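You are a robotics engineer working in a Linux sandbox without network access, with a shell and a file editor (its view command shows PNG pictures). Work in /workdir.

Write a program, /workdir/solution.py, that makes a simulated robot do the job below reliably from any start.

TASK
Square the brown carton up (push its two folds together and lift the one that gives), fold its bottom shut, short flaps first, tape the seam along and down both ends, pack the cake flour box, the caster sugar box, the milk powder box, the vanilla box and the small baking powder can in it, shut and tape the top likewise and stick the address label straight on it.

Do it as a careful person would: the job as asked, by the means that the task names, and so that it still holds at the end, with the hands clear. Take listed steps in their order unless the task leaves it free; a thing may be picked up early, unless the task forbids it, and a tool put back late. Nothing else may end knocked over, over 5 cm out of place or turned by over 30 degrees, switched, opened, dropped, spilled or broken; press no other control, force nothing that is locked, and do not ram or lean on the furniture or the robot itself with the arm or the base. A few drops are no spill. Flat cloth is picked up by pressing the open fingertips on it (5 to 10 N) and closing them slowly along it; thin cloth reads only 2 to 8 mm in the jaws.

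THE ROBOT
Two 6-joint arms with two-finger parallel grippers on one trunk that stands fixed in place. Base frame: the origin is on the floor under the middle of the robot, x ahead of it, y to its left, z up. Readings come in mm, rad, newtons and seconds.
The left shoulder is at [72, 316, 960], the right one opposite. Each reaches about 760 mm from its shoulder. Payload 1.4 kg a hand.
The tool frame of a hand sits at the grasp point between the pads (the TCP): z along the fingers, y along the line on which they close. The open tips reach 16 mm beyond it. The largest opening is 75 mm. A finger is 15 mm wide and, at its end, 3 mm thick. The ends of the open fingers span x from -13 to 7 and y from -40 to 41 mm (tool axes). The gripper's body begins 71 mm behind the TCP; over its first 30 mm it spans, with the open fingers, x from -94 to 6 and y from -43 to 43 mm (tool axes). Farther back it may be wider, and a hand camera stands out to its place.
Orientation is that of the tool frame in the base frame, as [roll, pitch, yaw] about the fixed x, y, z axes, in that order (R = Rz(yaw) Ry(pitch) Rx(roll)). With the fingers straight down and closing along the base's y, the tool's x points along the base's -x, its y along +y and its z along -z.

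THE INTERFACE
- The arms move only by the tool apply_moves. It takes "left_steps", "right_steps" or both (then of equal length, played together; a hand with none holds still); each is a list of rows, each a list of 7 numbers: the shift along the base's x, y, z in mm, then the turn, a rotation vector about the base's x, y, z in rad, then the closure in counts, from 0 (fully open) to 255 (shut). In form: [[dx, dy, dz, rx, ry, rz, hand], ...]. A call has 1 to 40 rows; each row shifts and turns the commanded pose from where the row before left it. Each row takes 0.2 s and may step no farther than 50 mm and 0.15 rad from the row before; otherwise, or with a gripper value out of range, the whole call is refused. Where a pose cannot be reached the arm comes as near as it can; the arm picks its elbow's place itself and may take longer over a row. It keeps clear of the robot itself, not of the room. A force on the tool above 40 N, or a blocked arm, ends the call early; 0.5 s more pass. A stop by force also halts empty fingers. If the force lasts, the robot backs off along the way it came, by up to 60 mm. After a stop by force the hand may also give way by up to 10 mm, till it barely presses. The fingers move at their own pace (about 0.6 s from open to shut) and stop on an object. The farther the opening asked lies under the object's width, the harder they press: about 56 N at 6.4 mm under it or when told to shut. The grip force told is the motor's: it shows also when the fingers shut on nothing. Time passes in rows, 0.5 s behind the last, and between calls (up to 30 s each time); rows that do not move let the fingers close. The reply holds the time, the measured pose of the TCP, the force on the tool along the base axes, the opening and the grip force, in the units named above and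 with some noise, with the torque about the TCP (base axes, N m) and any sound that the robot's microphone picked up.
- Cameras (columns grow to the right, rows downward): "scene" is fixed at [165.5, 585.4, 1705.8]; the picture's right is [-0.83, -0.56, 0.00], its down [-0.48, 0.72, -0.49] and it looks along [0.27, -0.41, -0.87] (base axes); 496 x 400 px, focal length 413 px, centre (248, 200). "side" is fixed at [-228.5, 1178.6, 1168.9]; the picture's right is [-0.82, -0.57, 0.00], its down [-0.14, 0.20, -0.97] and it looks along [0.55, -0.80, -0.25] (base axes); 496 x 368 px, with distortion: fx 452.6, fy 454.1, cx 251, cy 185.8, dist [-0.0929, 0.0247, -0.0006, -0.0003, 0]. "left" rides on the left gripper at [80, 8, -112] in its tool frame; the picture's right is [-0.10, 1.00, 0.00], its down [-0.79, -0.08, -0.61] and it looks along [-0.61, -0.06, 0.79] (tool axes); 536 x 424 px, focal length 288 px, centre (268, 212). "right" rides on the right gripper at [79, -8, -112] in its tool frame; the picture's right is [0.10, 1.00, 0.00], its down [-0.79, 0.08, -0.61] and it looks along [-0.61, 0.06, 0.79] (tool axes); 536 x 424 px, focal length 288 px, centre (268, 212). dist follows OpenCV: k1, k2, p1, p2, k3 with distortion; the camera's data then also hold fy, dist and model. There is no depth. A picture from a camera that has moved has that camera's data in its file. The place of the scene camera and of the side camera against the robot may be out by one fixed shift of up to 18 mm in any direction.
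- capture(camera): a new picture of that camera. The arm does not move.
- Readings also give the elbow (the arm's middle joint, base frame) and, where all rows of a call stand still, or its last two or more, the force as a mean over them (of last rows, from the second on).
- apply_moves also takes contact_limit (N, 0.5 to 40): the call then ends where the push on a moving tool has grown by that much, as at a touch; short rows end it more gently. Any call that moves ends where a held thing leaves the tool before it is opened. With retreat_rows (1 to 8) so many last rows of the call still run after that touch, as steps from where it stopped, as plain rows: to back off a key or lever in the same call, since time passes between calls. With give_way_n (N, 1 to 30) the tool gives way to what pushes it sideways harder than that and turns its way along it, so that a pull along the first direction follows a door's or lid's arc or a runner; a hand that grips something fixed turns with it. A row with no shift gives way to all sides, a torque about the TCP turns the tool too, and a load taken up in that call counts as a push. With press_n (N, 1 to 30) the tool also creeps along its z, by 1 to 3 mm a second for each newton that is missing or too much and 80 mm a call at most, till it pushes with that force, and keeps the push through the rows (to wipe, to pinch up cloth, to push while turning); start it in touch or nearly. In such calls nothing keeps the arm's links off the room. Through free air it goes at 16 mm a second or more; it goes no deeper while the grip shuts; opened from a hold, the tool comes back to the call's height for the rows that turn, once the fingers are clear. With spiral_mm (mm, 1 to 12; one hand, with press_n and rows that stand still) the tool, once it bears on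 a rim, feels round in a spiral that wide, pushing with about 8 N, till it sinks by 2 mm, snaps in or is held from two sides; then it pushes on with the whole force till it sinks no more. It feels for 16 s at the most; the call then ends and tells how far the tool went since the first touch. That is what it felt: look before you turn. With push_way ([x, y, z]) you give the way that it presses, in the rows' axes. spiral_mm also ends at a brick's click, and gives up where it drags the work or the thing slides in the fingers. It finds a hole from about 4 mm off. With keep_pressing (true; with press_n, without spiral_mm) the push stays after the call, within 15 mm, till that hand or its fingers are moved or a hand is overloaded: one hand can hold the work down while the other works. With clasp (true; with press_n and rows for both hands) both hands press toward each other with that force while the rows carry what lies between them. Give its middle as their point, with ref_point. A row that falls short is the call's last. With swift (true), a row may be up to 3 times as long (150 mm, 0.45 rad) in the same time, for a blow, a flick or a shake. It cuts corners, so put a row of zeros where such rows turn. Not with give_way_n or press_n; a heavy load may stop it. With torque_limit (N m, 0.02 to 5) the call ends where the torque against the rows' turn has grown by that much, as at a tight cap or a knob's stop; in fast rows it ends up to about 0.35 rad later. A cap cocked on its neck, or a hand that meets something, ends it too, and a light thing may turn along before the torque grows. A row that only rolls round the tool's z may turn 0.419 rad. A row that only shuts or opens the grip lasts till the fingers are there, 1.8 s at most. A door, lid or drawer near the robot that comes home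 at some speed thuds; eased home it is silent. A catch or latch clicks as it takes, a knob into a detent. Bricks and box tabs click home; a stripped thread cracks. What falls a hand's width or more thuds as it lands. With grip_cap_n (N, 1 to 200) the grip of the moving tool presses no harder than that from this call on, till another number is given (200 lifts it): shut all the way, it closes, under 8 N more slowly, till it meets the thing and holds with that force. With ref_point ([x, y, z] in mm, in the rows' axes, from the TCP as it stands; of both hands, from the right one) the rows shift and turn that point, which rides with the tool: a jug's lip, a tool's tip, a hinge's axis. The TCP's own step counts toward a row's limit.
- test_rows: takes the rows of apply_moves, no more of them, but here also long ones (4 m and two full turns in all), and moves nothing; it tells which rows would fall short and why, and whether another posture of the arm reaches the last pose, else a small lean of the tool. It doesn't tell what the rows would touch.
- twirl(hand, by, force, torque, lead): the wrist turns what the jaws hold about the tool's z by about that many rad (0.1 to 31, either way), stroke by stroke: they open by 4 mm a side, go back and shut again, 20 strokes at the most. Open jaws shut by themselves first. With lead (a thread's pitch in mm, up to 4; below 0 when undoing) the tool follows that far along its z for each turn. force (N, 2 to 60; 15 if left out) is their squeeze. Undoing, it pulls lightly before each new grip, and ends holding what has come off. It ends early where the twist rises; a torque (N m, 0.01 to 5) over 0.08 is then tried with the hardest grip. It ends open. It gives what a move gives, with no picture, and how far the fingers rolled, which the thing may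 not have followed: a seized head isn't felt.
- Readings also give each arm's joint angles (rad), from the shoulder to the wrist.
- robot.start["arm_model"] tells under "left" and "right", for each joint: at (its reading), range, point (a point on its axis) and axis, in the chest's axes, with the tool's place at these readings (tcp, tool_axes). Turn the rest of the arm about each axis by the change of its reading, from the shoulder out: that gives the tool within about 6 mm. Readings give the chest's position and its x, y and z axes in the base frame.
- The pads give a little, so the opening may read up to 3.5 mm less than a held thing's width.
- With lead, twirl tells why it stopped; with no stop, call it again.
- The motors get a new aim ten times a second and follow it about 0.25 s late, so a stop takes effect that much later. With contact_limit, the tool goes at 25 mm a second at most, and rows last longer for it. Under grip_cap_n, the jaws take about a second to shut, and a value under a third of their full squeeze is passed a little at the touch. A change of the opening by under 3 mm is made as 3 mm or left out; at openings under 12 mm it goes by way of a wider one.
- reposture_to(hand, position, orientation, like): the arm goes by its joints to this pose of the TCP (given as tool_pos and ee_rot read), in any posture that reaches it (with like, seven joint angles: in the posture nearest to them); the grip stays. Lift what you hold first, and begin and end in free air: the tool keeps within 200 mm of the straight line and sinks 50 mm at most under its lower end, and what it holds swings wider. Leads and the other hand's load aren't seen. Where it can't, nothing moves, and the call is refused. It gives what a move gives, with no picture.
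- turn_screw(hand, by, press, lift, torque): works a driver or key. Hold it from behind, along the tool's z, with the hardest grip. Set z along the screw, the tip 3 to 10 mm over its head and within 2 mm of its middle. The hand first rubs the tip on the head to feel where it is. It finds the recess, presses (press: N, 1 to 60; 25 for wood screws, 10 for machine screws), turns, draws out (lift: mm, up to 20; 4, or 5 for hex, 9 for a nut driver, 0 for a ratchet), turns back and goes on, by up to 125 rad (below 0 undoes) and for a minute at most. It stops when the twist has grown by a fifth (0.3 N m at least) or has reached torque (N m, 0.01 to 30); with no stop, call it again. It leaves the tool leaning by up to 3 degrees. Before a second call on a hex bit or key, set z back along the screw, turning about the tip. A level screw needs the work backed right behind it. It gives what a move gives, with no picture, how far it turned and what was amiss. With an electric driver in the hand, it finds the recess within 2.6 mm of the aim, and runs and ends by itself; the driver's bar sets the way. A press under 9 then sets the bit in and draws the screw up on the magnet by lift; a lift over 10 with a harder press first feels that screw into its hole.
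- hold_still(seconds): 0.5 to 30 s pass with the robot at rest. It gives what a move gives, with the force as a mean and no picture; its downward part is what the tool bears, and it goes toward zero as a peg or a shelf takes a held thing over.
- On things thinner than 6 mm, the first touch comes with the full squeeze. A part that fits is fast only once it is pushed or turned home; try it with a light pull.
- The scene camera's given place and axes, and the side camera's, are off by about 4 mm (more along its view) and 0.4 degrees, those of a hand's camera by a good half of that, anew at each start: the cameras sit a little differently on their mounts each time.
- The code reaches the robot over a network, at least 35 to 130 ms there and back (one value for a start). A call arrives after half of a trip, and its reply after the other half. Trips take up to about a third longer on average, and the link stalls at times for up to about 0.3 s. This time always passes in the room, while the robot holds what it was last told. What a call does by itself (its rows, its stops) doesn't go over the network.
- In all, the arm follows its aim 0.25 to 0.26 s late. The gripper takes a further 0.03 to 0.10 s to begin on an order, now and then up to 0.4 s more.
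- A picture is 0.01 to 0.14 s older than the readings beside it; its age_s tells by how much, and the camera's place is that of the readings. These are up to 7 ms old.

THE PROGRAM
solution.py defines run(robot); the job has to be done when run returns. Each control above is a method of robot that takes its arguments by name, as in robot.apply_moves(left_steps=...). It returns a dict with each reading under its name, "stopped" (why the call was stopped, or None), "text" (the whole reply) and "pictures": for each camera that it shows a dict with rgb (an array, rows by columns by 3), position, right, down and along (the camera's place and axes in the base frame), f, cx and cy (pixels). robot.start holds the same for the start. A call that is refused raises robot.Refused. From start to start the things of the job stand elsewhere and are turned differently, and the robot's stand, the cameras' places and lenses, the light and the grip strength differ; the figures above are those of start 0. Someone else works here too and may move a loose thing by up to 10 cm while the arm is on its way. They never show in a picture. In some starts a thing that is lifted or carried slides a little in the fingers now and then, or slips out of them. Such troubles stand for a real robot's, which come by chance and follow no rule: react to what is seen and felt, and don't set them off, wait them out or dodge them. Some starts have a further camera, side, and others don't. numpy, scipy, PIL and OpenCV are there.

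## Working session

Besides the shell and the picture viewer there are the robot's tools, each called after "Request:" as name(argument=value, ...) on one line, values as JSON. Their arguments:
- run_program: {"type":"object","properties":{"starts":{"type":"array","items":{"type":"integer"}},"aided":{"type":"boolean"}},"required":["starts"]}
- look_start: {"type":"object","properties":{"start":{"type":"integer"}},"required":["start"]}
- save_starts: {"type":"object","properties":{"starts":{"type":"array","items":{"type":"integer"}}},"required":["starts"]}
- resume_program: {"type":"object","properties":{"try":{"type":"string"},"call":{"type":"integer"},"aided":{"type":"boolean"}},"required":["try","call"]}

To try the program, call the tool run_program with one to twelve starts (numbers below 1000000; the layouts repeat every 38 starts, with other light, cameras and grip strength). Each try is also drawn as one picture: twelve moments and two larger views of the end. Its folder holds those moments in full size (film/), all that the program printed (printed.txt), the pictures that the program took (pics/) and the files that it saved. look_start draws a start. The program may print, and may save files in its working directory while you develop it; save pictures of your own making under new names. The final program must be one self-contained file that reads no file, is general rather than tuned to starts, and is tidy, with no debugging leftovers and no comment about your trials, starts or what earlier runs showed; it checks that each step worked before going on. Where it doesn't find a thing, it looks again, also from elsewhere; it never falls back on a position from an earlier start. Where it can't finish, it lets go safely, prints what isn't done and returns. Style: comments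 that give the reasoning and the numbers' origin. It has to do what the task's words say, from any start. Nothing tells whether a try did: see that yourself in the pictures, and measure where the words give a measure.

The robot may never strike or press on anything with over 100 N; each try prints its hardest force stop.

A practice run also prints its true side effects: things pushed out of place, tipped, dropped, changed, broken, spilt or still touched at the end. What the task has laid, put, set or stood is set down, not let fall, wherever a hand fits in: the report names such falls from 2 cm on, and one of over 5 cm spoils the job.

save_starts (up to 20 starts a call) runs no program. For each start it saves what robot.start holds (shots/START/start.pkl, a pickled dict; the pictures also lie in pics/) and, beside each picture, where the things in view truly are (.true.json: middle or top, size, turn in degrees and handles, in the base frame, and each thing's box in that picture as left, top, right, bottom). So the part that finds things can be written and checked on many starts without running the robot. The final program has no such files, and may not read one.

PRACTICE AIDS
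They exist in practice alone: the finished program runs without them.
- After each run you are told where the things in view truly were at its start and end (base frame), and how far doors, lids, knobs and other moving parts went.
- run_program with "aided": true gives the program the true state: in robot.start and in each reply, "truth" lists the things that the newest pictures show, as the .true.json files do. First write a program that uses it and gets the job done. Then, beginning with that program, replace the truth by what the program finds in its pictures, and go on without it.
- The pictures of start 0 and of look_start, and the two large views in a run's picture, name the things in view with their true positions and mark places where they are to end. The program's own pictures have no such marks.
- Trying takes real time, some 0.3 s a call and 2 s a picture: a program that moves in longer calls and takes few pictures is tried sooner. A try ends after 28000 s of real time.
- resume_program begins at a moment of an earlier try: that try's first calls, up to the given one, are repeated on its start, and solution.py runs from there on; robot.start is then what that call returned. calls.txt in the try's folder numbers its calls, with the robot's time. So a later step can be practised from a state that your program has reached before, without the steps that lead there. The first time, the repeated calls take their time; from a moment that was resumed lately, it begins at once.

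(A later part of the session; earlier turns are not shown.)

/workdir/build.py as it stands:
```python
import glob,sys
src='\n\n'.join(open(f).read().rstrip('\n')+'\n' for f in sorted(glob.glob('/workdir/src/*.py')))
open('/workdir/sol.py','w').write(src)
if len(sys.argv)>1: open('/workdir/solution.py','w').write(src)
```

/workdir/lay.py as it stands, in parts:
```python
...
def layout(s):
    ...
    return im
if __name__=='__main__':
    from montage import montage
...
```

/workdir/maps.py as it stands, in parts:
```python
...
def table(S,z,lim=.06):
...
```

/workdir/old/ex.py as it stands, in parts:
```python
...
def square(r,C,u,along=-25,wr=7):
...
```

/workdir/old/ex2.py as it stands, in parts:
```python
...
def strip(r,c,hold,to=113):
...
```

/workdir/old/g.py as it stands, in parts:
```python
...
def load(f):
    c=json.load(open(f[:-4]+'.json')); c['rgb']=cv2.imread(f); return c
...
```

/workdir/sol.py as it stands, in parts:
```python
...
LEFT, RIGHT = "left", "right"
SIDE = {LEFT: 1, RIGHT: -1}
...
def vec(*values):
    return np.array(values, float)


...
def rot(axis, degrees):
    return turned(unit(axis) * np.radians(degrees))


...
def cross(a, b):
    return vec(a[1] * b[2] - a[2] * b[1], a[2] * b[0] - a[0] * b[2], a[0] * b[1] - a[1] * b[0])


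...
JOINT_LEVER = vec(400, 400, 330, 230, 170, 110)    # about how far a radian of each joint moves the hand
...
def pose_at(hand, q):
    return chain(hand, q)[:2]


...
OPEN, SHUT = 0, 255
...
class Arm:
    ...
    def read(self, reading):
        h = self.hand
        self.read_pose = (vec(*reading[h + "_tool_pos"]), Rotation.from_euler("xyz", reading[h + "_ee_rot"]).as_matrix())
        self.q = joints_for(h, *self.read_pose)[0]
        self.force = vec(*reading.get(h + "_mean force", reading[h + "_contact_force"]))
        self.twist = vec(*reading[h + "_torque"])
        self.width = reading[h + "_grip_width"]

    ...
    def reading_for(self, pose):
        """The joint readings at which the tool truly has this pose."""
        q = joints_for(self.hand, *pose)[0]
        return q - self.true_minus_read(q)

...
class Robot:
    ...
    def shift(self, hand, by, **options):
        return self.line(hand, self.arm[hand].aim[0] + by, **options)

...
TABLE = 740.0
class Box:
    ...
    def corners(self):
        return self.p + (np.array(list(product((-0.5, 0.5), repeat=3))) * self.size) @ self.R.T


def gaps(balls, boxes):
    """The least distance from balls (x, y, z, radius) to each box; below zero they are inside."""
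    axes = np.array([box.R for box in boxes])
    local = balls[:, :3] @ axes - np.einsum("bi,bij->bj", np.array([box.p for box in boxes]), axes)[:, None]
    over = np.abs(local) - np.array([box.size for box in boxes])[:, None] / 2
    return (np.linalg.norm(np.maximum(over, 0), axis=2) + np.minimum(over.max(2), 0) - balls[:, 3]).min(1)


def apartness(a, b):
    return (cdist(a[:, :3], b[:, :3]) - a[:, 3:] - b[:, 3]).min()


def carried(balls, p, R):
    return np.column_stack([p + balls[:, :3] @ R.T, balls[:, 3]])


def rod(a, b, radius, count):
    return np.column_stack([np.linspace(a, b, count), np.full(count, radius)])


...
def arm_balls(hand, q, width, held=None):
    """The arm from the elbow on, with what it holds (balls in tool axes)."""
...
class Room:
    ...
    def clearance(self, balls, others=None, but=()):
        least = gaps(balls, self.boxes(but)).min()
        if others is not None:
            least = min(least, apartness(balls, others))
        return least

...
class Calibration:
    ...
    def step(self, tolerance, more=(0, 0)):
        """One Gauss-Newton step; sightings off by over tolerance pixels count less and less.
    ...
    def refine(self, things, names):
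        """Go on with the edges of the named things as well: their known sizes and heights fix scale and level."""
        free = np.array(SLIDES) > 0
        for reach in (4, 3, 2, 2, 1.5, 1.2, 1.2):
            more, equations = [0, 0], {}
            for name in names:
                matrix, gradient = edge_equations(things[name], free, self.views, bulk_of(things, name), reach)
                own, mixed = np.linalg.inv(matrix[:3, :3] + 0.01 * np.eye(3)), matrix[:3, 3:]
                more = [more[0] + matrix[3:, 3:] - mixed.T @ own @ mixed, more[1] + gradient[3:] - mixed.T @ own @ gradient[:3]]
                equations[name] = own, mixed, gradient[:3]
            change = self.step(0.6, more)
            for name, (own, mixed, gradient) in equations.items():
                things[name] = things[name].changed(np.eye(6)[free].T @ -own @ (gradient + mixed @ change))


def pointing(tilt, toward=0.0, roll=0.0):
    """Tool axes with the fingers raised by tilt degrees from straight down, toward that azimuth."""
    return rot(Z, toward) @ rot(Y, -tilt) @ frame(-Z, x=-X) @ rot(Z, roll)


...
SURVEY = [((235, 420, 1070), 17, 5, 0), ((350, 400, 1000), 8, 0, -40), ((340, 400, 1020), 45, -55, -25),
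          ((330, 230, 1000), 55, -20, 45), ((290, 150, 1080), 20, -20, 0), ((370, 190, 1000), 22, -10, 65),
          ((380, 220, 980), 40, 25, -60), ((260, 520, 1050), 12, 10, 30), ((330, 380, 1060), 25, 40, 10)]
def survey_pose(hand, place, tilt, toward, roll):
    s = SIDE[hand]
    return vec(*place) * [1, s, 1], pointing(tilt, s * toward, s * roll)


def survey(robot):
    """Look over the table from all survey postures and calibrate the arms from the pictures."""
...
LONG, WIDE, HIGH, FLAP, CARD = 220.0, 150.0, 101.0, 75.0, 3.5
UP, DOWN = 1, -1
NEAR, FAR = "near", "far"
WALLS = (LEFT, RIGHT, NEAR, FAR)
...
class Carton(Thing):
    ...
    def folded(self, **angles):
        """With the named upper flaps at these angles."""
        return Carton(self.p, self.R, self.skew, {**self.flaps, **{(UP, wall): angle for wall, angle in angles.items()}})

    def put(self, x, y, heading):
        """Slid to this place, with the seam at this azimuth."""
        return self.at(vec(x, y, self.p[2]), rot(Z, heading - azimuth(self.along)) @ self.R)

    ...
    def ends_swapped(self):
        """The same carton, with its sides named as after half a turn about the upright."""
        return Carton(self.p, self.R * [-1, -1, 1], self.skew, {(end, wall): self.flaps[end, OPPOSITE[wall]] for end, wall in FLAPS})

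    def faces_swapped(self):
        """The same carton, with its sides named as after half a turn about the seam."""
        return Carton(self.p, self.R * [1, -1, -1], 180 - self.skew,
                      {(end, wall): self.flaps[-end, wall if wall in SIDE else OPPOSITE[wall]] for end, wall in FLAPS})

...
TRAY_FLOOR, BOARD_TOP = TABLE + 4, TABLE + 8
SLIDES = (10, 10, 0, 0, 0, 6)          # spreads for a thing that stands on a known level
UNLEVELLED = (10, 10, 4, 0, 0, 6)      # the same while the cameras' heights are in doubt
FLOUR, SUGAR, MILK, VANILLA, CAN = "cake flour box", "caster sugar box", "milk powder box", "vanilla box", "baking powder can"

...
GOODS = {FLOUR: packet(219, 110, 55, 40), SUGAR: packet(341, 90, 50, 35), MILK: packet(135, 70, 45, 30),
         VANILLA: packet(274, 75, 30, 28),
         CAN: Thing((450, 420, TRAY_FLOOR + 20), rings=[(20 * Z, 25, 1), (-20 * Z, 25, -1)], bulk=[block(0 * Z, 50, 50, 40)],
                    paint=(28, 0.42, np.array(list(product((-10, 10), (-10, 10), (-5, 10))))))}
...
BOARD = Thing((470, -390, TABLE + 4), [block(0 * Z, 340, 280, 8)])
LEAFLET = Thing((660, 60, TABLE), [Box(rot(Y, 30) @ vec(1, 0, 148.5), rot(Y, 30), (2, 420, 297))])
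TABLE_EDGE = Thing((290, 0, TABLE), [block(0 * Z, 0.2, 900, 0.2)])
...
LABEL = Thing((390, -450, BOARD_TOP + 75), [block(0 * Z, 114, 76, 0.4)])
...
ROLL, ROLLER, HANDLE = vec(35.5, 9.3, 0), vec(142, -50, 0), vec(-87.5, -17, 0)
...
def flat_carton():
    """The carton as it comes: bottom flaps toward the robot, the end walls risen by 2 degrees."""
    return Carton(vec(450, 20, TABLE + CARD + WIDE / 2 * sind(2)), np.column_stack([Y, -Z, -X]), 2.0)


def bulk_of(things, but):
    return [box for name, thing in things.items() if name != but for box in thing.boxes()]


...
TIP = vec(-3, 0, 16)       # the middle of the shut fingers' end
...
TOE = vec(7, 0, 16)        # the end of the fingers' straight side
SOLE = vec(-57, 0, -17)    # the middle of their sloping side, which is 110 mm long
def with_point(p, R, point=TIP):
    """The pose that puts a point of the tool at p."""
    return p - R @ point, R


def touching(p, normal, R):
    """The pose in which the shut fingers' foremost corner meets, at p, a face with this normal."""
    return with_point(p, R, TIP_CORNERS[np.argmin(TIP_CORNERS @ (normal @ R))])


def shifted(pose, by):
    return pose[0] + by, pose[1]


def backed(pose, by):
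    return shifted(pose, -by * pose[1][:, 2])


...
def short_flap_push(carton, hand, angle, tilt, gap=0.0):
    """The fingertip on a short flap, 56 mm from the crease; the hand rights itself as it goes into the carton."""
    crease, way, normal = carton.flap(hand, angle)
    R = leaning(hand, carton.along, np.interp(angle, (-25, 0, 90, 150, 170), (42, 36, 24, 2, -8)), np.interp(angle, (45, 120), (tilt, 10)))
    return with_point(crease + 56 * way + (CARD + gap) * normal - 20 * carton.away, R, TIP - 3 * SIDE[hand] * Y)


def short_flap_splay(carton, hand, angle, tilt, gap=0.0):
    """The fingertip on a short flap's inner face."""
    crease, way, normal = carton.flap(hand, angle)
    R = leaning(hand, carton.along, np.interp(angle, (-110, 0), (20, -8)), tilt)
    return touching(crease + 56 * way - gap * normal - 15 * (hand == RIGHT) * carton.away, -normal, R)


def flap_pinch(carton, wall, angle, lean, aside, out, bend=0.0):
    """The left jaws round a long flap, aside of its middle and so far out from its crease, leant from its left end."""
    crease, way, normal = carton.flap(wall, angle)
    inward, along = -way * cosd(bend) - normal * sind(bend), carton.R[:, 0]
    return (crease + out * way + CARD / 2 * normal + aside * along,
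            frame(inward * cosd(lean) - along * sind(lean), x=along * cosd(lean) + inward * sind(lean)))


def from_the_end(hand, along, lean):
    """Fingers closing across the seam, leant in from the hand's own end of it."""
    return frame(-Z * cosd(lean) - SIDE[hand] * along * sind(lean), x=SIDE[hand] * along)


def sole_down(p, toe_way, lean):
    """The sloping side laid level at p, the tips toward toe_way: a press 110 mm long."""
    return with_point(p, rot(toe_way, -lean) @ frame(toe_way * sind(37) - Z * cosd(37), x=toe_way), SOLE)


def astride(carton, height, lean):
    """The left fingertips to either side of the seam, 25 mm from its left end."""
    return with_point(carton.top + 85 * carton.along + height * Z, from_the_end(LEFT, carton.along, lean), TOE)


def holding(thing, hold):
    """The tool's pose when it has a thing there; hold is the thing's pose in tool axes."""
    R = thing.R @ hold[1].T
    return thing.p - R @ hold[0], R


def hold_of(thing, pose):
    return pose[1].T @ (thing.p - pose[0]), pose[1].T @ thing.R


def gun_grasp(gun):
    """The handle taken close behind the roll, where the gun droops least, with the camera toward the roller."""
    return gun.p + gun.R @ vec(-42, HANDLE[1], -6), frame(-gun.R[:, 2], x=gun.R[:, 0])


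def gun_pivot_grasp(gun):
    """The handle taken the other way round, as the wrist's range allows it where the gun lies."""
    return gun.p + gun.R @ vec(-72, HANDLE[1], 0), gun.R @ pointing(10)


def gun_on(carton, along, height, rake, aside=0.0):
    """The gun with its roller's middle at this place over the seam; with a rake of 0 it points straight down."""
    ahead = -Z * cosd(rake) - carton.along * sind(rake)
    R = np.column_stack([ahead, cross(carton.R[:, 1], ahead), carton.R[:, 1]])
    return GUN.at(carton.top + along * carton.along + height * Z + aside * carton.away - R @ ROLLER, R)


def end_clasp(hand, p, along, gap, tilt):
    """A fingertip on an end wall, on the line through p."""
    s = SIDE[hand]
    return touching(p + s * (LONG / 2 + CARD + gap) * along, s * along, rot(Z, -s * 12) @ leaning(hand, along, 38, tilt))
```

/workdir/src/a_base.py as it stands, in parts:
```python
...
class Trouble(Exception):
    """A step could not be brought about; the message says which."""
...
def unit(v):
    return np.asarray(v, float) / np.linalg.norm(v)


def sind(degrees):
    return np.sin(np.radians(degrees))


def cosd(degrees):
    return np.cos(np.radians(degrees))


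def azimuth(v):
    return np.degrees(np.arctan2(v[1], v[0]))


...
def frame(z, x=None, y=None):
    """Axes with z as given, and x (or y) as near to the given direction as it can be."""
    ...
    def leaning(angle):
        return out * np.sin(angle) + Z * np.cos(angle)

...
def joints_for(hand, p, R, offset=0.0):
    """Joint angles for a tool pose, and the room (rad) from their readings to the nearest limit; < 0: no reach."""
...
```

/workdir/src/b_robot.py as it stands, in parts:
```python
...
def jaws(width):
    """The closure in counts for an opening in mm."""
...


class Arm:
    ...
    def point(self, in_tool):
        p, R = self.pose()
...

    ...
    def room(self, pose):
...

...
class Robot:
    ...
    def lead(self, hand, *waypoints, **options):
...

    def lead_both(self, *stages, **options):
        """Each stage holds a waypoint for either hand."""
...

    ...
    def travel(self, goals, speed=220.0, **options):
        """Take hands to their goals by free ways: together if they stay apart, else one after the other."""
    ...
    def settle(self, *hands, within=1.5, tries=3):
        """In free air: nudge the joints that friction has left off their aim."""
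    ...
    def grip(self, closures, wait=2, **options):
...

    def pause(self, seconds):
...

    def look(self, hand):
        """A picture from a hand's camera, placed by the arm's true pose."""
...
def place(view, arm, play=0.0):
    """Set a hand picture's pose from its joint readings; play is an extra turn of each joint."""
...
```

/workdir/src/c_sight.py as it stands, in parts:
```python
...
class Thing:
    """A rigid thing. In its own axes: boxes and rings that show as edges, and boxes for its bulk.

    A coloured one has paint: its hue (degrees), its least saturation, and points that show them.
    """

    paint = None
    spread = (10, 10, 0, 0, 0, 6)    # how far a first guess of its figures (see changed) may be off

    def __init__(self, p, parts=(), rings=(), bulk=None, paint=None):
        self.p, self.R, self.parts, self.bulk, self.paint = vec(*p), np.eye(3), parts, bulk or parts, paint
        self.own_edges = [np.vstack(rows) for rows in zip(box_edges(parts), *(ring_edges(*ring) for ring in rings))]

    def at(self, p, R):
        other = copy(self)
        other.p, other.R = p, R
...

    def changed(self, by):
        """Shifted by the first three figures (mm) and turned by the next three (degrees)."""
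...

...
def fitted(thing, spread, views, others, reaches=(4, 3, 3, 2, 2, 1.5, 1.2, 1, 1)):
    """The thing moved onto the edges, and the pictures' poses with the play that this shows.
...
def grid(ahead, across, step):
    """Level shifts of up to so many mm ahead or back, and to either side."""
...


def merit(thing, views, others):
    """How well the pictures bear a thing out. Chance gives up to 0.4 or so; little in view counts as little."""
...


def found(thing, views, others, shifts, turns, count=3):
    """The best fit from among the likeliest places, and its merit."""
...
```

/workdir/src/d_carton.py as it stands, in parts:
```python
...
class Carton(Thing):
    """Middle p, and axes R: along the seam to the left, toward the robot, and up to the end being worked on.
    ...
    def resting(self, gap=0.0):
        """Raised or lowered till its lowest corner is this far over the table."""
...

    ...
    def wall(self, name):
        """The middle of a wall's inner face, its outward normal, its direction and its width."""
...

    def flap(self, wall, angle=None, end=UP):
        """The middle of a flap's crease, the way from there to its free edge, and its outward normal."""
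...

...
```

```bash
cd /workdir && grep -h "^w \|gripped" runs/06[0-6]*/log.txt | cut -c1-150 | head -24; cat > src/g_job.py <<'E'
# ----------------------------------------------------------------------------------------------
# The job's footing: what is known of the things, where to look from, and where the work is easiest.
# ----------------------------------------------------------------------------------------------
CARTON, TAPE_GUN, ADDRESS, LABEL_FEEDER = "carton", "tape gun", "address label", "label feeder"
PARKED = {hand: (vec(330, 470 * s, 990), pointing(20, 10 * s)) for hand, s in SIDE.items()}
SURE = 0.45      # a merit above what chance gives
EASY = 10.0      # a margin (see Job.ease) that leaves nothing to wish for
ENOUGH = 3.0     # and one that will do
# Changes to a viewpoint that is out of reach: swing round the target, height (degrees), distance, roll.
VIEW_CHANGES = sorted(product((0, 15, -15, 35, -35), (45, 55, 35, 65), (0, -50, 60, -110), (0, 30, -30)),
                      key=lambda c: abs(c[0]) + abs(c[1] - 45) + abs(c[2]) / 5 + abs(c[3]) / 3)


class Work:
    """Key poses of a piece of work, as stages {hand: pose}, for each of its choices; earlier ones are preferred.

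    A stage may name the carton as it then stands, for the hands' bodies to clear. touches names what the fingers may touch.
    """

    def __init__(self, stages, *choices, touches=(), width=8.0):
        self.stages, self.choices, self.touches, self.width = stages, list(product(*choices)), touches, width


class Job(Robot):
    def __init__(self, link):
        super().__init__(link)
        self.things = {}
        self.table_edge = None
        self.gun_home = None     # where the tape gun lay at first
        self.gun_rest = None     # and where it lies between the strips
        self.hold = None         # the pose, in tool axes, of the gun or the label in the right hand

    carton = property(lambda self: self.things[CARTON])

    def note(self, name, thing):
        self.things[name], self.room.things[name] = thing, thing.boxes()

    def forget(self, name):
        del self.room.things[name]
        return self.things.pop(name)

    def viewpoint(self, hand, target, swing=0.0, far=400.0):
        """A free pose that has the target 20 degrees off the fingers, in the middle of the picture's clear part."""
        bearing = azimuth(vec(60, 300 * SIDE[hand], 0) - target) + 14 + swing
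        for more_swing, height, farther, roll in VIEW_CHANGES:
            way = rot(Z, bearing + more_swing) @ vec(cosd(height), 0, sind(height))
            pose = with_point(target + (far + farther) * way, frame(-way, x=-Z) @ rot(Z, roll) @ rot(Y, 20), vec(80, 8 * SIDE[hand], -112))
            if self.arm[hand].room(pose) > 0.08 and self.room.clearance(arm_balls(hand, joints_for(hand, *pose)[0], 0)) > 30:
                return pose
        raise Trouble(f"the {hand} camera finds no place to look from")

    def pictures(self, target, hands, swing=0.0, far=400.0):
        for hand in hands:
            self.arm[hand].grip = SHUT
        self.travel({hand: self.viewpoint(hand, target, swing, far) for hand in hands})
        self.grip({hand: SHUT for hand in hands}, wait=1)
        return [self.look(hand) for hand in hands]

    def locate(self, name, *guesses, hands=SIDE):
        """Find a thing where it is expected; failing that, in any of the guessed states round there, from more sides."""
        guesses = guesses or (self.things[name],)
        self.note(name, guesses[0])
        hands, others, views = [hand for hand in hands if self.arm[hand].held is None], bulk_of(self.things, name), []
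        for swing, far in ((0, 400), (-35, 480), (35, 480)):
            views += self.pictures(guesses[0].p + 20 * Z, hands, swing, far)
            thing, sure = found(guesses[0], views, others, grid(24, 24, 6), range(-12, 13, 3), 2)
            if sure < SURE:
                thing, sure = max((found(guess, views, others, grid(130, 130, 8), range(-48, 49, 4)) for guess in guesses),
                                  key=lambda fit: fit[1])
            if sure >= SURE:
                self.note(name, thing)
                return thing
        raise Trouble(f"the {name} is not to be seen")

    def confirm(self, name, *hands):
        """A last look from close by: someone may have moved the thing while the hands were on their way."""
        others = bulk_of(self.things, name)
        thing, views = fitted(self.things[name], (2, 2, 2, 0, 0, 1), [self.look(hand) for hand in hands], others)
        if merit(thing, views, others) < 0.25:
            raise Trouble(f"the {name} is not where it was")

    def approach(self, goals, name=CARTON):
        """Go to the poses from which a step begins; an idle hand keeps out of the way."""
        self.travel({**PARKED, **goals})
        self.settle(*goals, tries=2)
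        self.confirm(name, *goals)

    def ease(self, stages, touches=(), width=8.0, floor=-np.inf):
        """The least margin at these stages: in mm to the things, and in hundredths of a radian to the joints' ends."""
        postures = [{hand: joints_for(hand, *stage[hand][:2], self.arm[hand].offset) for hand in SIDE if hand in stage} for stage in stages]
        least, boxes = min(100 * room for posture in postures for _, room in posture.values()), self.room.boxes((CARTON, *touches))
        for stage, posture in zip(stages, postures):
            if least <= floor:
                break
            arms = [arm_balls(hand, q, width) for hand, (q, _) in posture.items()]
            balls = np.vstack(arms)
            least = min(least, gaps(balls, boxes).min())
            if len(arms) == 2:
                least = min(least, apartness(*arms) - 20)    # the robot itself keeps its arms some 20 mm apart
            if CARTON in stage:
                # The balls enclose the bodies generously, and a flap gives way.
                least = min(least, gaps(balls[balls[:, 3] > 0], stage[CARTON].boxes()).min() + 8)
        return least

    def best_choice(self, work, thing, floor=-np.inf):
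        best = floor, work.choices[0]
        for choice in work.choices:
            ease = self.ease(work.stages(thing, *choice), work.touches, work.width, best[0])
            best = max(best, (ease, choice), key=lambda pair: pair[0])
            if ease >= EASY:
                break
        return best

    def choose(self, work, thing=None):
        ease, choice = self.best_choice(work, thing or self.carton)
        if ease < -ENOUGH:
            raise Trouble("the hands have no room for the next step")
        return choice

    def suits(self, works, carton):
        return all(self.best_choice(work, carton, 0)[0] >= ENOUGH for work in works)

    def best_place(self, works, places):
        """Of (carton, cost) pairs, the carton that leaves these works the widest margins."""
        best, chosen = np.exp(ENOUGH / 4), None
        for carton, cost in sorted(places, key=lambda place: place[1]):
            for work in works:
                if cost < best:
                    cost += np.exp(-min(self.best_choice(work, carton, -4 * np.log(best - cost))[0], 2 * EASY) / 4)
            if cost < best - 1e-6:
                best, chosen = cost, carton
        if chosen is None:
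            raise Trouble("there is no place on the table where the arms can do the next steps")
        return chosen

    def standing_place(self, works, carton, headings=range(95, 131, 5)):
        """The best place for the erect carton, all on the table and with room to turn (its corners lie 138 mm out)."""
        places = []
        for x, y in product(range(370, 491, 12), range(-100, 181, 20)):
            gap = self.room.clearance(np.array([[x, y, TABLE + 4, 138]]), but=(CARTON, "table"))
            for heading in headings:
                inside = x - LONG / 2 * abs(cosd(heading)) - WIDE / 2 * sind(heading) - self.table_edge
                way = np.linalg.norm(carton.p[:2] - (x, y)) + 2 * abs(heading - azimuth(carton.along))
                places.append((carton.put(x, y, heading), np.exp(-gap / 8) + np.exp(-(inside + 15) / 8) + way / 3000))
        return self.best_place(works, places)

    def withdraw(self):
        """Let go of any flap, and back off whichever way is the freest."""
        for hand, arm in self.arm.items():
            arm.push = 0 * Z
            if self.room.clearance(arm.balls()) < 25:
                if arm.held is None:
                    self.grip({hand: jaws(arm.width + 20 * (arm.grip == SHUT and arm.width > 1))})
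                back = -arm.aim[1][:, 2]
                ways = [shifted(arm.aim, far * unit(way)) for far in (70, 40, 15) for way in (back, back + Z, Z)]
                self.lead(hand, max(ways, key=lambda pose: min(self.room.clearance(arm.balls(joints_for(hand, *pose)[0])),
                                                               1000 * arm.room(pose))), speed=60)

    def attempt(self, what, step, look_again, done=lambda: False, tries=3):
        """Do a step, which raises Trouble unless it sees its result; after trouble, back off, look and try again."""
        for _ in range(tries):
            try:
                return step()
            except Trouble as trouble:
                print(f"While trying to {what}: {trouble}.")
                self.withdraw()
                look_again()
                if done():
                    return None
        raise Trouble(f"could not {what}")


def require(good, otherwise):
    if not good:
        raise Trouble(otherwise)


def look_round(job):
    """Calibrate the arms, and find all things on the table."""
    calibration = survey(job)
    seen_by = {hand: [view for view in calibration.views if view.hand == hand] for hand in SIDE}
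    middle = [view for view in calibration.views if abs(view.p[1]) < 260]

    def search(name, thing, views, shifts, turns, least=SURE):
        views, others = list(views), bulk_of(job.things, name)
        for swing in (0, -40, 40, None):
            guess, sure = found(thing, views, others, shifts, turns)
            if sure >= least:
                return job.note(name, guess.at(vec(*guess.p[:2], thing.p[2]), guess.R))
            require(swing is not None, f"the {name} is not to be seen")
            views += job.pictures(guess.p if swing else thing.p, [LEFT if thing.p[1] > 0 else RIGHT], swing, 480)

    search("leaflet", LEAFLET, middle, grid(160, 180, 8), range(-27, 28, 3))
    search(CARTON, flat_carton(), middle, grid(160, 200, 8), range(-36, 37, 3))
    search("board", BOARD, seen_by[RIGHT], grid(130, 130, 8), range(-24, 25, 3), 0.38)
    for name, thing in GOODS.items():
        search(name, thing, seen_by[LEFT], grid(260, 260, 8), [0] if name == CAN else range(0, 180, 10), 0.38 if name == CAN else SURE)
    search("tray", TRAY, seen_by[LEFT], grid(170, 170, 8), range(0, 180, 4))
    calibration.refine(job.things, ["leaflet", CARTON, "board", FLOUR, SUGAR, MILK, VANILLA])
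    for arm in job.arm.values():
        arm.aim = arm.pose()
    for name, thing in job.things.items():
        job.note(name, thing)
    board = job.things["board"]
    for name, thing in ((TAPE_GUN, GUN), (ADDRESS, LABEL), (LABEL_FEEDER, FEEDER)):
        search(name, thing.at(vec(*board.p[:2], thing.p[2]), board.R), seen_by[RIGHT], grid(130, 130, 6), range(-12, 13, 3))
    job.gun_home = job.things[TAPE_GUN]

    # The table reaches at least as far as the things on it do, but for a corner that may overhang.
    nearest = min(box.corners()[:, 0].min() for name in (CARTON, "board", "tray") for box in job.things[name].boxes()) + 20
    views = job.pictures(vec(nearest - 50, 0, TABLE), [LEFT], -70, 460) + job.pictures(vec(nearest - 50, 0, TABLE), [RIGHT], 42, 460)
    edge, sure = found(TABLE_EDGE.at(vec(nearest - 70, 0, TABLE), np.eye(3)), views, bulk_of(job.things, None), grid(80, 0, 4), (-2, 0, 2))
    job.table_edge = edge.p[0] if sure >= SURE else nearest
E
cat > src/h_erect.py <<'E'
# ----------------------------------------------------------------------------------------------
# From the flat carton to one that stands square with its bottom up.
# ----------------------------------------------------------------------------------------------
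# A fold opens only if it is pushed at its hinge, between the two layers. With the hands leant in by
# 35 degrees, the upper corner of the fingertips is there when the lower one is on the table: at the
# left fold with shut jaws, at the right one, which hovers 5 mm, with the jaws 7 mm open.
FOLD_JAWS = {LEFT: 0, RIGHT: 7}
FOLD_TIP = {hand: TOE - s * (3 + FOLD_JAWS[hand] / 2) * Y for hand, s in SIDE.items()}
CREEP = 10    # seconds in which a crease that is held gives all that it will; it then keeps 0.6 of its angle


def fold_push(carton, hand, p):
    return with_point(p, rot(carton.away, -SIDE[hand] * 35) @ pointing(33, azimuth(carton.away)), FOLD_TIP[hand])


def lying(carton, skew):
    """The carton risen to this skew, with its near wall still where it lies on the table."""
    risen = Carton(carton.p, carton.R, skew, carton.flaps)
    return risen.at(risen.p + carton.wall(NEAR)[0] - risen.wall(NEAR)[0], risen.R)


def fold(carton, hand, offset):
    """A point on the left or right fold, so far from its middle away from the robot."""
    return carton.wall(NEAR if hand == LEFT else FAR)[0] + SIDE[hand] * LONG / 2 * carton.along + offset * carton.away


def roof_press(carton, skew, tilt, height):
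    """The left fingertip on the wall that is uppermost, 70 mm from the right fold."""
    p = fold(lying(carton, skew), RIGHT, 0) + 70 * carton.along + (CARD + height) * Z
    return with_point(p, leaning(LEFT, carton.along, 18, tilt), TOE + 3 * Y)


SQUARE = Work(lambda carton, offset: [{hand: fold_push(carton, hand, fold(lying(carton, skew), hand, offset) + SIDE[hand] * gap * carton.along)
                                       for hand in SIDE} for skew, gap in ((carton.skew, 10), (45, 0), (100, 0))],
              (-25, -10, -38), touches=("table",))
OVERFOLD = Work(lambda carton, tilt: [{LEFT: roof_press(carton, skew, tilt, height)} for skew, height in ((95, 40), (138, 0))], (12, 22, 32))


def open_folds(job):
    """Push the folds together, and lead the right one up along its arc."""
    carton, (offset,) = job.carton, job.choose(SQUARE)
    along, flat = carton.along, carton.skew < 8

    def tip(hand):
        return job.arm[hand].point(FOLD_TIP[hand])

    def span():
        return np.linalg.norm(tip(LEFT) - tip(RIGHT))

    def go(left, *rights, force=0.0, speed=60):
        for hand, arm in job.arm.items():
            arm.push, arm.touch = -SIDE[hand] * force * unit(left - rights[-1]), FOLD_TIP[hand]
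        job.lead_both(*({LEFT: fold_push(carton, LEFT, left), RIGHT: fold_push(carton, RIGHT, p)} for p in rights), speed=speed, wait=1)

    left, right = fold(carton, LEFT, offset) + 9 * along, fold(carton, RIGHT, offset) - 14 * along - 1.3 * Z
    chord = np.linalg.norm(fold(carton, LEFT, 0) - fold(carton, RIGHT, 0))
    for hand, arm in job.arm.items():
        arm.grip = jaws(FOLD_JAWS[hand])
    job.approach({LEFT: fold_push(carton, LEFT, left + 60 * Z), RIGHT: fold_push(carton, RIGHT, right + 60 * Z)})
    go(left + 18 * Z, right + 18 * Z)
    job.settle(*SIDE, tries=2)
    # Touching the table tells its height better than pictures do. The left hand stays on it as a stop.
    go(left - 4 * Z, right - 4 * Z * flat, speed=40)
    left, right[2] = tip(LEFT), tip(RIGHT)[2]
    job.lead(RIGHT, fold_push(carton, RIGHT, right + 2 * Z), speed=30, wait=1)
    job.settle(RIGHT, within=1, tries=2)
    right += along * ((left - right) @ along - np.sqrt(chord ** 2 - (right - left)[2] ** 2))
    for rise in (2, 4, 6):
        job.lead(RIGHT, fold_push(carton, RIGHT, right + 8 * along + rise * Z), speed=30, wait=1)
        if span() < chord + 4:
            break
    left, right = tip(LEFT), vec(*tip(RIGHT)[:2], right[2])
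    for force, sink in ((4, 3), (9, 2)) * flat:
        go(left - 3 * Z, right - sink * Z, force=force)
        require(abs(span() - chord) < 6, "the fingers are not on the folds")
    left, right, closed = tip(LEFT), tip(RIGHT), span()
    hinge = right - WIDE * (Z * sind(carton.skew) - along * cosd(carton.skew))
    skew = carton.skew
    # Nearly flat, the folds take 20 N, for want of leverage; then less and less.
    for goal, force in ((4, 15), (9, 20), (24, 16), (45, 6), (70, 3), (100, 3)):
        if goal > skew:
            angles = np.linspace(skew, goal, 2 + int((goal - skew) / 12))[1:]
            go(left - 2 * Z, *(hinge + WIDE * (Z * sind(angle) - along * cosd(angle)) for angle in angles), force=force)
            skew = goal
            if flat and goal <= 24:
                require(span() > closed - 20, "a finger slipped off its fold")
                require(goal < 24 or span() < closed - 4, "the fold did not give")
    carton = lying(carton, 100)
    job.note(CARTON, carton.at(carton.p + along * ((tip(RIGHT) - fold(carton, RIGHT, 0)) @ along), carton.R))


def square_up(job):
    """Open the carton, and bend it on to its stop at 135 degrees, from where it springs back to square."""
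    arrange_flat(job)
    (tilt,) = job.choose(OVERFOLD)
    open_folds(job)
    carton, left, right = job.carton, job.arm[LEFT], job.arm[RIGHT]
    left.push = 0 * Z
    job.lead(LEFT, shifted(left.aim, 20 * carton.along + 10 * Z), shifted(left.aim, 70 * carton.along + 170 * Z),
             roof_press(carton, 100, tilt, 30), wait=1)
    job.settle(LEFT, tries=1)
    job.lead(LEFT, roof_press(carton, 100, tilt, -6), speed=50, wait=1)
    right.push = 0 * Z
    job.lead(RIGHT, shifted(right.aim, -25 * carton.along), shifted(right.aim, 40 * Z - 70 * carton.along))
    job.lead(LEFT, *(roof_press(carton, skew, tilt, -5.5) for skew in np.linspace(105, 138, 6)), speed=60, wait=1)
    job.pause(CREEP + 2)
    job.lead(LEFT, *(roof_press(carton, skew, tilt, height) for skew, height in
                     ((130, -4), (122, -3), (115, -3), (108, -2), (101, -1), (95, 0), (95, 40))), speed=70)
    require(is_square(find_lying(job, 92)), "the carton sprang back out of square")


def is_square(carton):
    return abs(carton.skew - 90) < 10


def find_lying(job, skew):
    return job.locate(CARTON, *(lying(job.carton, guess) for guess in (skew, 2, 20, 40, 60, 78, 92, 108)))


def raising(carton, goal, lean, aside):
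    """Stages that stand the lying carton up at the goal, pinched by the flap that is its roof.

    The hand cannot lie level so near the robot: it begins 22 degrees steeper, and the flap bends that much.
    """
    stages, turn = [], azimuth(goal.along) - azimuth(carton.along)
    for pitch, share, gap in ((0, 0, 0), (11, 0, 0), (22, 0, 0), (38, 0, 2), (55, 0.15, 10), (72, 0.5, 18), (90, 1, 22), (90, 1, 3)):
        state = carton.at(carton.p + share * (goal.p - carton.p), rot(Z, share * turn) @ rot(carton.along, pitch) @ carton.R).resting(gap)
        stages.append({LEFT: flap_pinch(state, FAR, None, lean, aside, 59, max(22 - pitch, 0)), CARTON: state})
    return [{LEFT: backed(stages[0][LEFT], 0)}] + stages


PINCHES = ((34, -20), (34, 0), (45, 0), (55, 20))
SET_DOWN = Work(lambda carton, pinch: [{LEFT: backed(flap_pinch(carton, FAR, 0, *pinch, 59), by), CARTON: carton} for by in (0, 50)], PINCHES)
PICK_UP = Work(lambda carton, pinch: [{LEFT: shifted(flap_pinch(lying(carton, 90), FAR, 0, *pinch, 59, 22), by * carton.R[:, 2])}
                                      for by in (0, 50)], PINCHES)


def upright(carton):
    """The lying carton as it will be when it stands on its top flaps."""
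    return Carton(carton.p, np.column_stack([carton.along, -carton.away, Z])).resting()


def stand_up(job):
    carton = job.carton
    goal = job.standing_place([SET_DOWN, *SHUTTING, *TAPING], upright(carton))
    (pinch,) = job.choose(Work(lambda state, pinch: raising(state, goal, *pinch), PINCHES))
    stages = raising(carton, goal, *pinch)[1:]
    first, *way, last = (stage[LEFT] for stage in stages)
    job.arm[LEFT].grip = jaws(44)
    job.approach({LEFT: shifted(first, 45 * carton.R[:, 2])})
    job.lead(LEFT, first, speed=70, wait=1)
    job.arm[LEFT].grip = SHUT
    job.lead(LEFT, *(shifted(first, height * Z) for height in (0, 4, 10, 16)), *way[:2], speed=80, wait=1)
    job.note(CARTON, stages[-1][CARTON].resting())
    job.lead(LEFT, *way[2:], speed=100, wait=2)
    # Hanging by one flap, the carton sags by 9 degrees: it lands with the hand turned that much the other way.
    crease, level = stages[-1][CARTON].flap(FAR)[0], rot(goal.along, -9)
    job.lead(LEFT, (crease + level @ (last[0] - crease), level @ last[1]), shifted(last, -4 * Z), speed=30, wait=2)
    job.grip({LEFT: jaws(40)}, wait=3)
    job.lead(LEFT, backed(last, 50))
    job.locate(CARTON)


def flat_press(carton, hand, tilt, height):
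    p = carton.p * [1, 1, 0] + SIDE[hand] * 110 * carton.along - 15 * carton.away + (TABLE + 8 + height) * Z
    return touching(p, Z, leaning(hand, carton.along, 25, tilt))


DRAG = Work(lambda carton, tilt: [{hand: flat_press(carton, hand, tilt, height) for hand in SIDE} for height in (0, 40)],
            (20, 32, 44), touches=("table",))


def arrange_flat(job):
    """Where the fingers have no room beside the folds, drag the flat carton by two fingertips to where they have."""
    carton, works = job.carton, [SQUARE, OVERFOLD, PICK_UP]
    if job.suits(works, carton):
        return
    rim = np.array([(x, y, 0, 0.0) for x, y in product(np.linspace(-185, 185, 13), np.linspace(-125, 125, 9)) if abs(x) > 180 or abs(y) > 120])

    def gap(state):
        axes = np.column_stack([state.along, -state.away, Z])
        return job.room.clearance(carried(rim, vec(*state.p[:2], TABLE + 4), axes), but=(CARTON, "table"))

    places, heading = [], azimuth(carton.along)
    for dx, dy, turn in product(range(-75, 76, 15), range(-60, 61, 12), range(-28, 29, 7)):
        state = carton.put(carton.p[0] + dx, carton.p[1] + dy, heading + turn)
        if gap(state) > 4 and gap(carton.put(*(state.p + carton.p)[:2] / 2, heading + turn / 2)) > min(4, gap(carton)) - 2:
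            places.append((state, (np.hypot(dx, dy) + 2 * abs(turn)) / 1500 + np.exp((job.table_edge + 100 - state.p[0]) / 8)))
    goal = job.best_place(works, places)
    (tilt,) = job.choose(Work(lambda state, tilt: DRAG.stages(state, tilt) + DRAG.stages(goal, tilt), (20, 32, 44), touches=("table",)))

    def stage(state, height, force):
        # The card slides on the table at 0.3 of the load; the rubber tips hold on it at more.
        drag = 0.3 * force * (state is goal) * (goal.p - carton.p) / (np.linalg.norm(goal.p - carton.p) + 10)
        return {hand: (*flat_press(state, hand, tilt, height), drag - force * Z) for hand in SIDE}

    for arm in job.arm.values():
        arm.grip, arm.touch = SHUT, TIP
    job.approach({hand: flat_press(carton, hand, tilt, 40) for hand in SIDE})
    job.lead_both(stage(carton, 0, 0), stage(carton, -3, 3), speed=40, wait=1)
    job.lead_both(stage(goal, -3, 3), speed=40, wait=2)
    job.lead_both(stage(goal, 5, 0), stage(goal, 40, 0), speed=80)
    find_lying(job, carton.skew)
E
```

```text
gripped r p=[ 430.4 -226.6  770.5] err=[-1.1 -0.  -0.5] rot=[ 0.5 -0.1  0.1] F=[-0.1  1.   2.9] w=21.9
gripped hold [ 47.  -17.9  -6.6] [-0.4  0.3 -1. ] tilt 0 0.0
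gripped l p=[438.9 324.7 781.7] err=[-2.1  2.7 -1.3] rot=[0.5 0.1 0.1] F=[-0.6 -0.8  2.6] w=53.7
gripped l p=[427.4 406.2 780.7] err=[1.4 0.2 3.2] rot=[ 0.2 -0.3 -0.3] F=[-0.2 -0.1  2.5] w=48.9
gripped l p=[444.6 487.6 771.8] err=[ 0.4  0.7 -1.2] rot=[ 0.2 -0.4 -0.1] F=[-0.1 -0.5  2.3] w=43.5
gripped l p=[419.9 550.9 771.5] err=[ 2.6 -0.3  0.5] rot=[ 0.4 -0.4 -0.3] F=[0.1 0.4 2.2] w=28.9
gripped l p=[350.4 503.7 783.8] err=[1.4 0.7 0.8] rot=[ 0.4 -0.4 -0. ] F=[ 0.2 -0.1  1.9] w=49.4
w 2.7 top 74
w 2.7 top 54
gripped r p=[ 439.3 -219.4  774.4] err=[1.7 1.2 3.4] rot=[-0.  -0.3  0.1] F=[0.9 0.9 3.4] w=21.9
gripped hold [ 66.4 -18.9  -2.3] [-0.2 -0.2 -1.8] tilt 0 0.0
w 2.7 top 74
w 2.7 top 54
gripped r p=[ 439.7 -219.   772.1] err=[2.1 1.6 1.1] rot=[ 0.2 -0.3  0.2] F=[ 0.4 -0.1  3. ] w=21.9
gripped hold [ 66.5 -16.6  -4.7] [-0.4 -0.1 -0.7] tilt 0 0.1
gripped r p=[ 423.6 -242.1  769.6] err=[-1.   0.5 -1.4] rot=[ 0.1 -0.3 -0.1] F=[-1.8  0.8  2.2] w=21.9
gripped hold [ 43.8 -18.2  -7.2] [-0.3 -0.1 -0.6] tilt 0 0.1
```

```bash
cd /workdir && cat > src/i_shut.py <<'E'
# ----------------------------------------------------------------------------------------------
# Folding an end shut. Each flap is creased beyond its place and held, since it springs back.
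# ----------------------------------------------------------------------------------------------
SHORT_TILTS = {LEFT: (22, 10, 34), RIGHT: (26, 36, 46)}
SHORT_FLAP = {hand: Work(lambda carton, tilt, hand=hand: [{hand: short_flap_push(carton, hand, angle, tilt)} for angle in (-10, 45, 90, 120, 160)],
                         SHORT_TILTS[hand]) for hand in SIDE}
FLAT_ENOUGH = 84    # a long flap jams against the side of a short one that stands up more than this


def fold_short_flaps(job, deep):
    """Both at once, so that the pushes cancel and the light carton stays where it is."""
    carton = job.carton
    tilts = {hand: job.choose(SHORT_FLAP[hand])[0] for hand in SIDE}

    def stage(angles, gap=0.0):
        return {hand: short_flap_push(carton, hand, angle, tilts[hand], gap) for hand, angle in zip(SIDE, np.broadcast_to(angles, 2))}

    first = [carton.flaps[UP, hand] for hand in SIDE]
    for arm in job.arm.values():
        arm.grip = SHUT
    job.approach(stage(first, 22))
    job.lead_both(*map(stage, np.linspace(first, [deep, deep], 10)), speed=90, wait=2)
    job.pause(CREEP)
    rest = 0.55 * deep
    job.lead_both(*map(stage, np.linspace(deep, rest - 10, 5)[1:]), stage(rest - 10, 30), speed=90)
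    carton = job.locate(CARTON, carton.folded(left=rest, right=rest))
    require(min(carton.flaps[UP, hand] for hand in SIDE) > 52, "a short flap is not folded")


def end_pinch(carton, wall, angle):
    """The left jaws round a long flap's end: turned about the seam, they bend it without pushing the carton."""
    return flap_pinch(carton, wall, angle, 76 if wall == NEAR else 79, 98, 55)


# The far flap cannot go as far as the near one, for the hand would meet that.
CREASED_TO = {NEAR: (74, 70, 66), FAR: (54, 50, 46)}
CREASE = {wall: Work(lambda carton, angle, wall=wall: [{LEFT: backed(end_pinch(carton, wall, share * angle), by)}
                                                       for share, by in ((0, 50), (0, 0), (0.6, 50), (0.5, 0), (1, 0))],
                     CREASED_TO[wall]) for wall in (NEAR, FAR)}


def short_flap_hold(carton, twist, lean, height):
    """The right hand's sloping side across both short flaps, out of the near flap's way."""
    return sole_down(carton.top + 31 * carton.away + height * Z, rot(Z, twist) @ carton.away, lean)


HOLD_SHORT_FLAPS = Work(lambda carton, lean, twist: [{RIGHT: short_flap_hold(carton, twist, lean, height)} for height in (-6, 80)],
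                        (10, 15), (88, 80, 96))


def crease(job, wall):
    carton, arm, (most,) = job.carton, job.arm[LEFT], job.choose(CREASE[wall])
    first, rest = carton.flaps[UP, wall], 0.58 * most
    goals = {LEFT: backed(end_pinch(carton, wall, first), 48)}
    # Over the goods the short flaps cannot be creased enough to stay down: the right hand holds them.
    hold = max(carton.flaps[UP, NEAR], carton.flaps[UP, FAR]) < 20 and min(carton.flaps[UP, hand] for hand in SIDE) < FLAT_ENOUGH
    if hold:
        lean, twist = job.choose(HOLD_SHORT_FLAPS)
        job.arm[RIGHT].grip, job.arm[RIGHT].touch = SHUT, SOLE
        job.approach({RIGHT: short_flap_hold(carton, twist, lean, 62)})
        job.lead(RIGHT, short_flap_hold(carton, twist, lean, 35), (*short_flap_hold(carton, twist, lean, -6), -4 * Z), speed=60, wait=1)
        job.note(CARTON, carton.folded(left=90, right=90))
        goals[RIGHT] = job.arm[RIGHT].aim
    arm.grip, arm.touch = jaws(32), 0 * Z
    job.approach(goals, still=(RIGHT,))
    job.lead(LEFT, end_pinch(carton, wall, first), speed=70, wait=1)
    job.grip({LEFT: SHUT}, wait=5)
    require(1 < arm.width < 6, "the fingers missed the flap")
    # Pressing down with 5 N keeps the carton on the table.
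    angles = np.linspace(first, most, 9)
    job.lead(LEFT, *((*end_pinch(carton, wall, angle), -5 * Z) for angle in angles[:5]), speed=60, wait=hold)
    if hold:
        job.lead(RIGHT, (*short_flap_hold(carton, twist, lean, 10), 0 * Z), short_flap_hold(carton, twist, lean, 80), speed=100)
        job.travel({RIGHT: PARKED[RIGHT]})
    job.lead(LEFT, *(end_pinch(carton, wall, angle) for angle in angles[5:]), speed=60, wait=1)
    job.pause(CREEP / 2)
    job.lead(LEFT, end_pinch(carton, wall, (most + rest) / 2), (*end_pinch(carton, wall, rest), 0 * Z), speed=70)
    job.grip({LEFT: jaws(30)}, wait=3)
    job.lead(LEFT, backed(end_pinch(carton, wall, rest), 50))
    job.locate(CARTON, job.carton.folded(**{wall: 0.5 * most}))
    require(creased(job.carton, wall), "the flap did not keep its crease")


def creased(carton, wall):
    return carton.flaps[UP, wall] > (28 if wall == NEAR else 16)


def long_flap_press(carton, twist, height, aside=0.0):
    """The left hand's sloping side across the edges of both long flaps."""
    return sole_down(carton.top + 55 * carton.along + aside * carton.away + height * Z, rot(Z, twist) @ carton.away, 15)


FLATTEN = Work(lambda carton, twist: [{LEFT: long_flap_press(carton, twist, height)} for height in (0, 90)], (15, 5, 25))


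def flatten(job):
    """Press both long flaps right down, so that they spring back no farther than the jaws can span."""
    carton, arm, (twist,) = job.carton, job.arm[LEFT], job.choose(FLATTEN)
    near, far = carton.flaps[UP, NEAR], carton.flaps[UP, FAR]
    first, second = FLAP * cosd(min(near, far)), FLAP * cosd(max(near, far))
    # The hand follows the arc of the edge that it meets first; else friction would drag the carton along.
    aside = FLAP * (sind(near) - sind(far))
    arm.grip, arm.touch = SHUT, SOLE
    job.approach({LEFT: long_flap_press(carton, twist, first + 22, aside)})
    job.lead(LEFT, (*long_flap_press(carton, twist, first - 6, aside), -Z), speed=40, wait=1)
    job.lead(LEFT, *((*long_flap_press(carton, twist, height), -force * Z)
                     for height, force in ((second - 8, 8), (min(36, second - 16), 13), (0, 13))), speed=25, wait=1)
    job.pause(CREEP)
    job.lead(LEFT, *((*long_flap_press(carton, twist, height), -force * Z) for height, force in ((25, 3), (45, 0), (75, 0))), speed=70)
    job.locate(CARTON, carton.folded(near=50, far=50, left=88, right=88))
    require(flattened(job.carton), "the long flaps stand up too far")


def flattened(carton):
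    return min(carton.flaps[UP, NEAR], carton.flaps[UP, FAR]) > 41


SHUTTING = [*SHORT_FLAP.values(), *CREASE.values(), FLATTEN]


def fold_shut(job, deep):
    """Short flaps first, bent in to deep degrees, then the long ones."""
    def look_again():
        job.locate(CARTON)

    job.attempt("fold the short flaps", lambda: fold_short_flaps(job, deep), look_again)
    for wall in (NEAR, FAR):
        job.attempt("fold a long flap", lambda: crease(job, wall), look_again, lambda: creased(job.carton, wall))
    job.attempt("press the long flaps down", lambda: flatten(job), look_again, lambda: flattened(job.carton))
E
cat > src/j_tape.py <<'E'
# ----------------------------------------------------------------------------------------------
# Taping. The left hand holds the carton while the gun comes up the right end and along the seam.
# The left end is out of the gun's reach, so the carton is turned round for a second strip.
# ----------------------------------------------------------------------------------------------
GUN_WEIGHT = 4.3    # N, as the arm reads it; it acts 10 mm ahead of the gun's middle
GUN_BALLS = np.vstack([rod(HANDLE - 62 * X, HANDLE + 58 * X, 16, 6), rod(ROLL, ROLL, 60, 1), rod((100, -30, 0), (100, -30, 0), 32, 1),
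                       rod(ROLLER - 16 * Z, ROLLER + 16 * Z, 14, 3)])
GUN_JAWS = 50


def grip_gun(job, grasp):
    arm = job.arm[RIGHT]
    arm.grip = jaws(GUN_JAWS)
    job.approach({RIGHT: shifted(grasp, 70 * Z)}, TAPE_GUN)
    job.lead(RIGHT, shifted(grasp, 30 * Z), wait=1)
    job.settle(RIGHT, tries=2)
    job.lead(RIGHT, grasp, speed=80, wait=1)
    job.grip({RIGHT: SHUT}, wait=5)
    require(18 < arm.width < 25, "the fingers missed the gun's handle")


def release_gun(job, gun):
    job.grip({RIGHT: jaws(GUN_JAWS)}, wait=3)
    job.arm[RIGHT].held = None
    job.shift(RIGHT, 80 * Z)
    return job.locate(TAPE_GUN, gun, hands=[RIGHT])


def gun_slide(gun, goal):
    """The gun's places on its way to the goal, turning about the roll."""
    turn, start, end = azimuth(gun.R.T @ goal.R[:, 0]), gun.p + gun.R @ ROLL, goal.p + goal.R @ ROLL
    places = [(start + share * (end - start), rot(Z, share * turn) @ gun.R) for share in np.linspace(0, 1, 7)]
    return [gun.at(roll - R @ ROLL, R) for roll, R in places]


def slide_gun(job, goal):
    gun = job.things[TAPE_GUN]
    grip_gun(job, gun_pivot_grasp(gun))
    job.lead(RIGHT, *map(gun_pivot_grasp, gun_slide(gun, goal)[1:]), speed=80, wait=2)
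    require(gun_lies_at(release_gun(job, goal), goal), "the gun did not come along")


def gun_lies_at(gun, goal):
    return np.linalg.norm((gun.p - goal.p)[:2]) < 18 and abs(azimuth(gun.R.T @ goal.R[:, 0])) < 8


def ready_gun(job):
    """As the gun lies, the wrist cannot take it the way round that taping needs: turn it, and well out of the carton's way."""
    gun, board, feeder = job.things[TAPE_GUN], job.things["board"], job.things[LABEL_FEEDER].boxes()
    places = []
    for turn, ahead, right in product(range(-30, -76, -5), range(-30, 61, 15), range(0, 81, 10)):
        R = rot(Z, turn) @ gun.R
        goal = gun.at(gun.p + gun.R @ (ROLL + vec(ahead, -right, 0)) - R @ ROLL, R)
        way = np.vstack([carried(GUN_BALLS, place.p, place.R) for place in gun_slide(gun, goal)[2:]])
        on_board = np.abs((goal.p + R @ ROLLER - board.p) @ board.R)[:2] < (165, 135)
        if on_board.all() and gaps(way, feeder)[0] > 6:
            places.append((goal, (80 - right) / 300 - turn / 1000))
    grasps = Work(lambda goal: [{RIGHT: shifted(grasp(goal), height * Z)} for grasp in (gun_grasp, gun_pivot_grasp) for height in (0, 75)],
                  touches=(TAPE_GUN, "board", "table"), width=GUN_JAWS)
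    job.gun_rest = job.best_place([grasps], places)
    slide_gun(job, job.gun_rest)


def have_gun(job, hold):
    arm, job.hold = job.arm[RIGHT], hold
    arm.load, arm.touch, arm.held = (GUN_WEIGHT, hold[0] + hold[1] @ (10 * X)), hold[0] + hold[1] @ ROLLER, carried(GUN_BALLS, *hold)


def take_gun(job):
    grip_gun(job, gun_grasp(job.things[TAPE_GUN]))
    have_gun(job, hold_of(job.forget(TAPE_GUN), job.arm[RIGHT].pose()))
    job.shift(RIGHT, 70 * Z, speed=60, wait=2)
    job.confirm_hold()


def put_gun_down(job):
    arm, pose = job.arm[RIGHT], holding(job.gun_rest, job.hold)
    job.travel({RIGHT: shifted(pose, 70 * Z)})
    job.lead(RIGHT, shifted(pose, 14 * Z), wait=1)
    job.settle(RIGHT, tries=2)
    job.lead(RIGHT, shifted(pose, -2 * Z), speed=40, wait=1)
    arm.load = 0.0, 0 * Z
    job.lead(RIGHT, pose, speed=40, wait=1)
    release_gun(job, job.gun_rest)


STRADDLE = Work(lambda carton, lean: [{LEFT: astride(carton, height, lean)} for height in (0, 70)], (35, 42))
# The roller's way, as (along the seam, over the top, rake): to the end wall, up it, and round the corner in
# the air, since it would leap off the corner; then onto the top, along it, and up till the tape is cut.
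TO_WALL, ON_WALL, UP_WALL = (-150, -52, -35), (-125, -52, -35), (-125, -27, -35)
ROUND_CORNER = (-127, -24, -35), (-138, -4, -30), (-132, 22, -15), (-100, 24, 5)
STRIP_END = 50
STRIP = Work(lambda carton: [{RIGHT: gun_grasp(gun_on(carton, *place))} for place in
                             (TO_WALL, UP_WALL, *ROUND_CORNER[2:], (STRIP_END, 10, 10), (STRIP_END - 12, 112, -20))], touches=(TAPE_GUN,))
TAPING = [STRADDLE, STRIP]


def hold_shut(job):
    """A fingertip on each long flap, 55 mm from its crease; the jaws close as the flaps go down."""
    carton, arm, (lean,) = job.carton, job.arm[LEFT], job.choose(STRADDLE)
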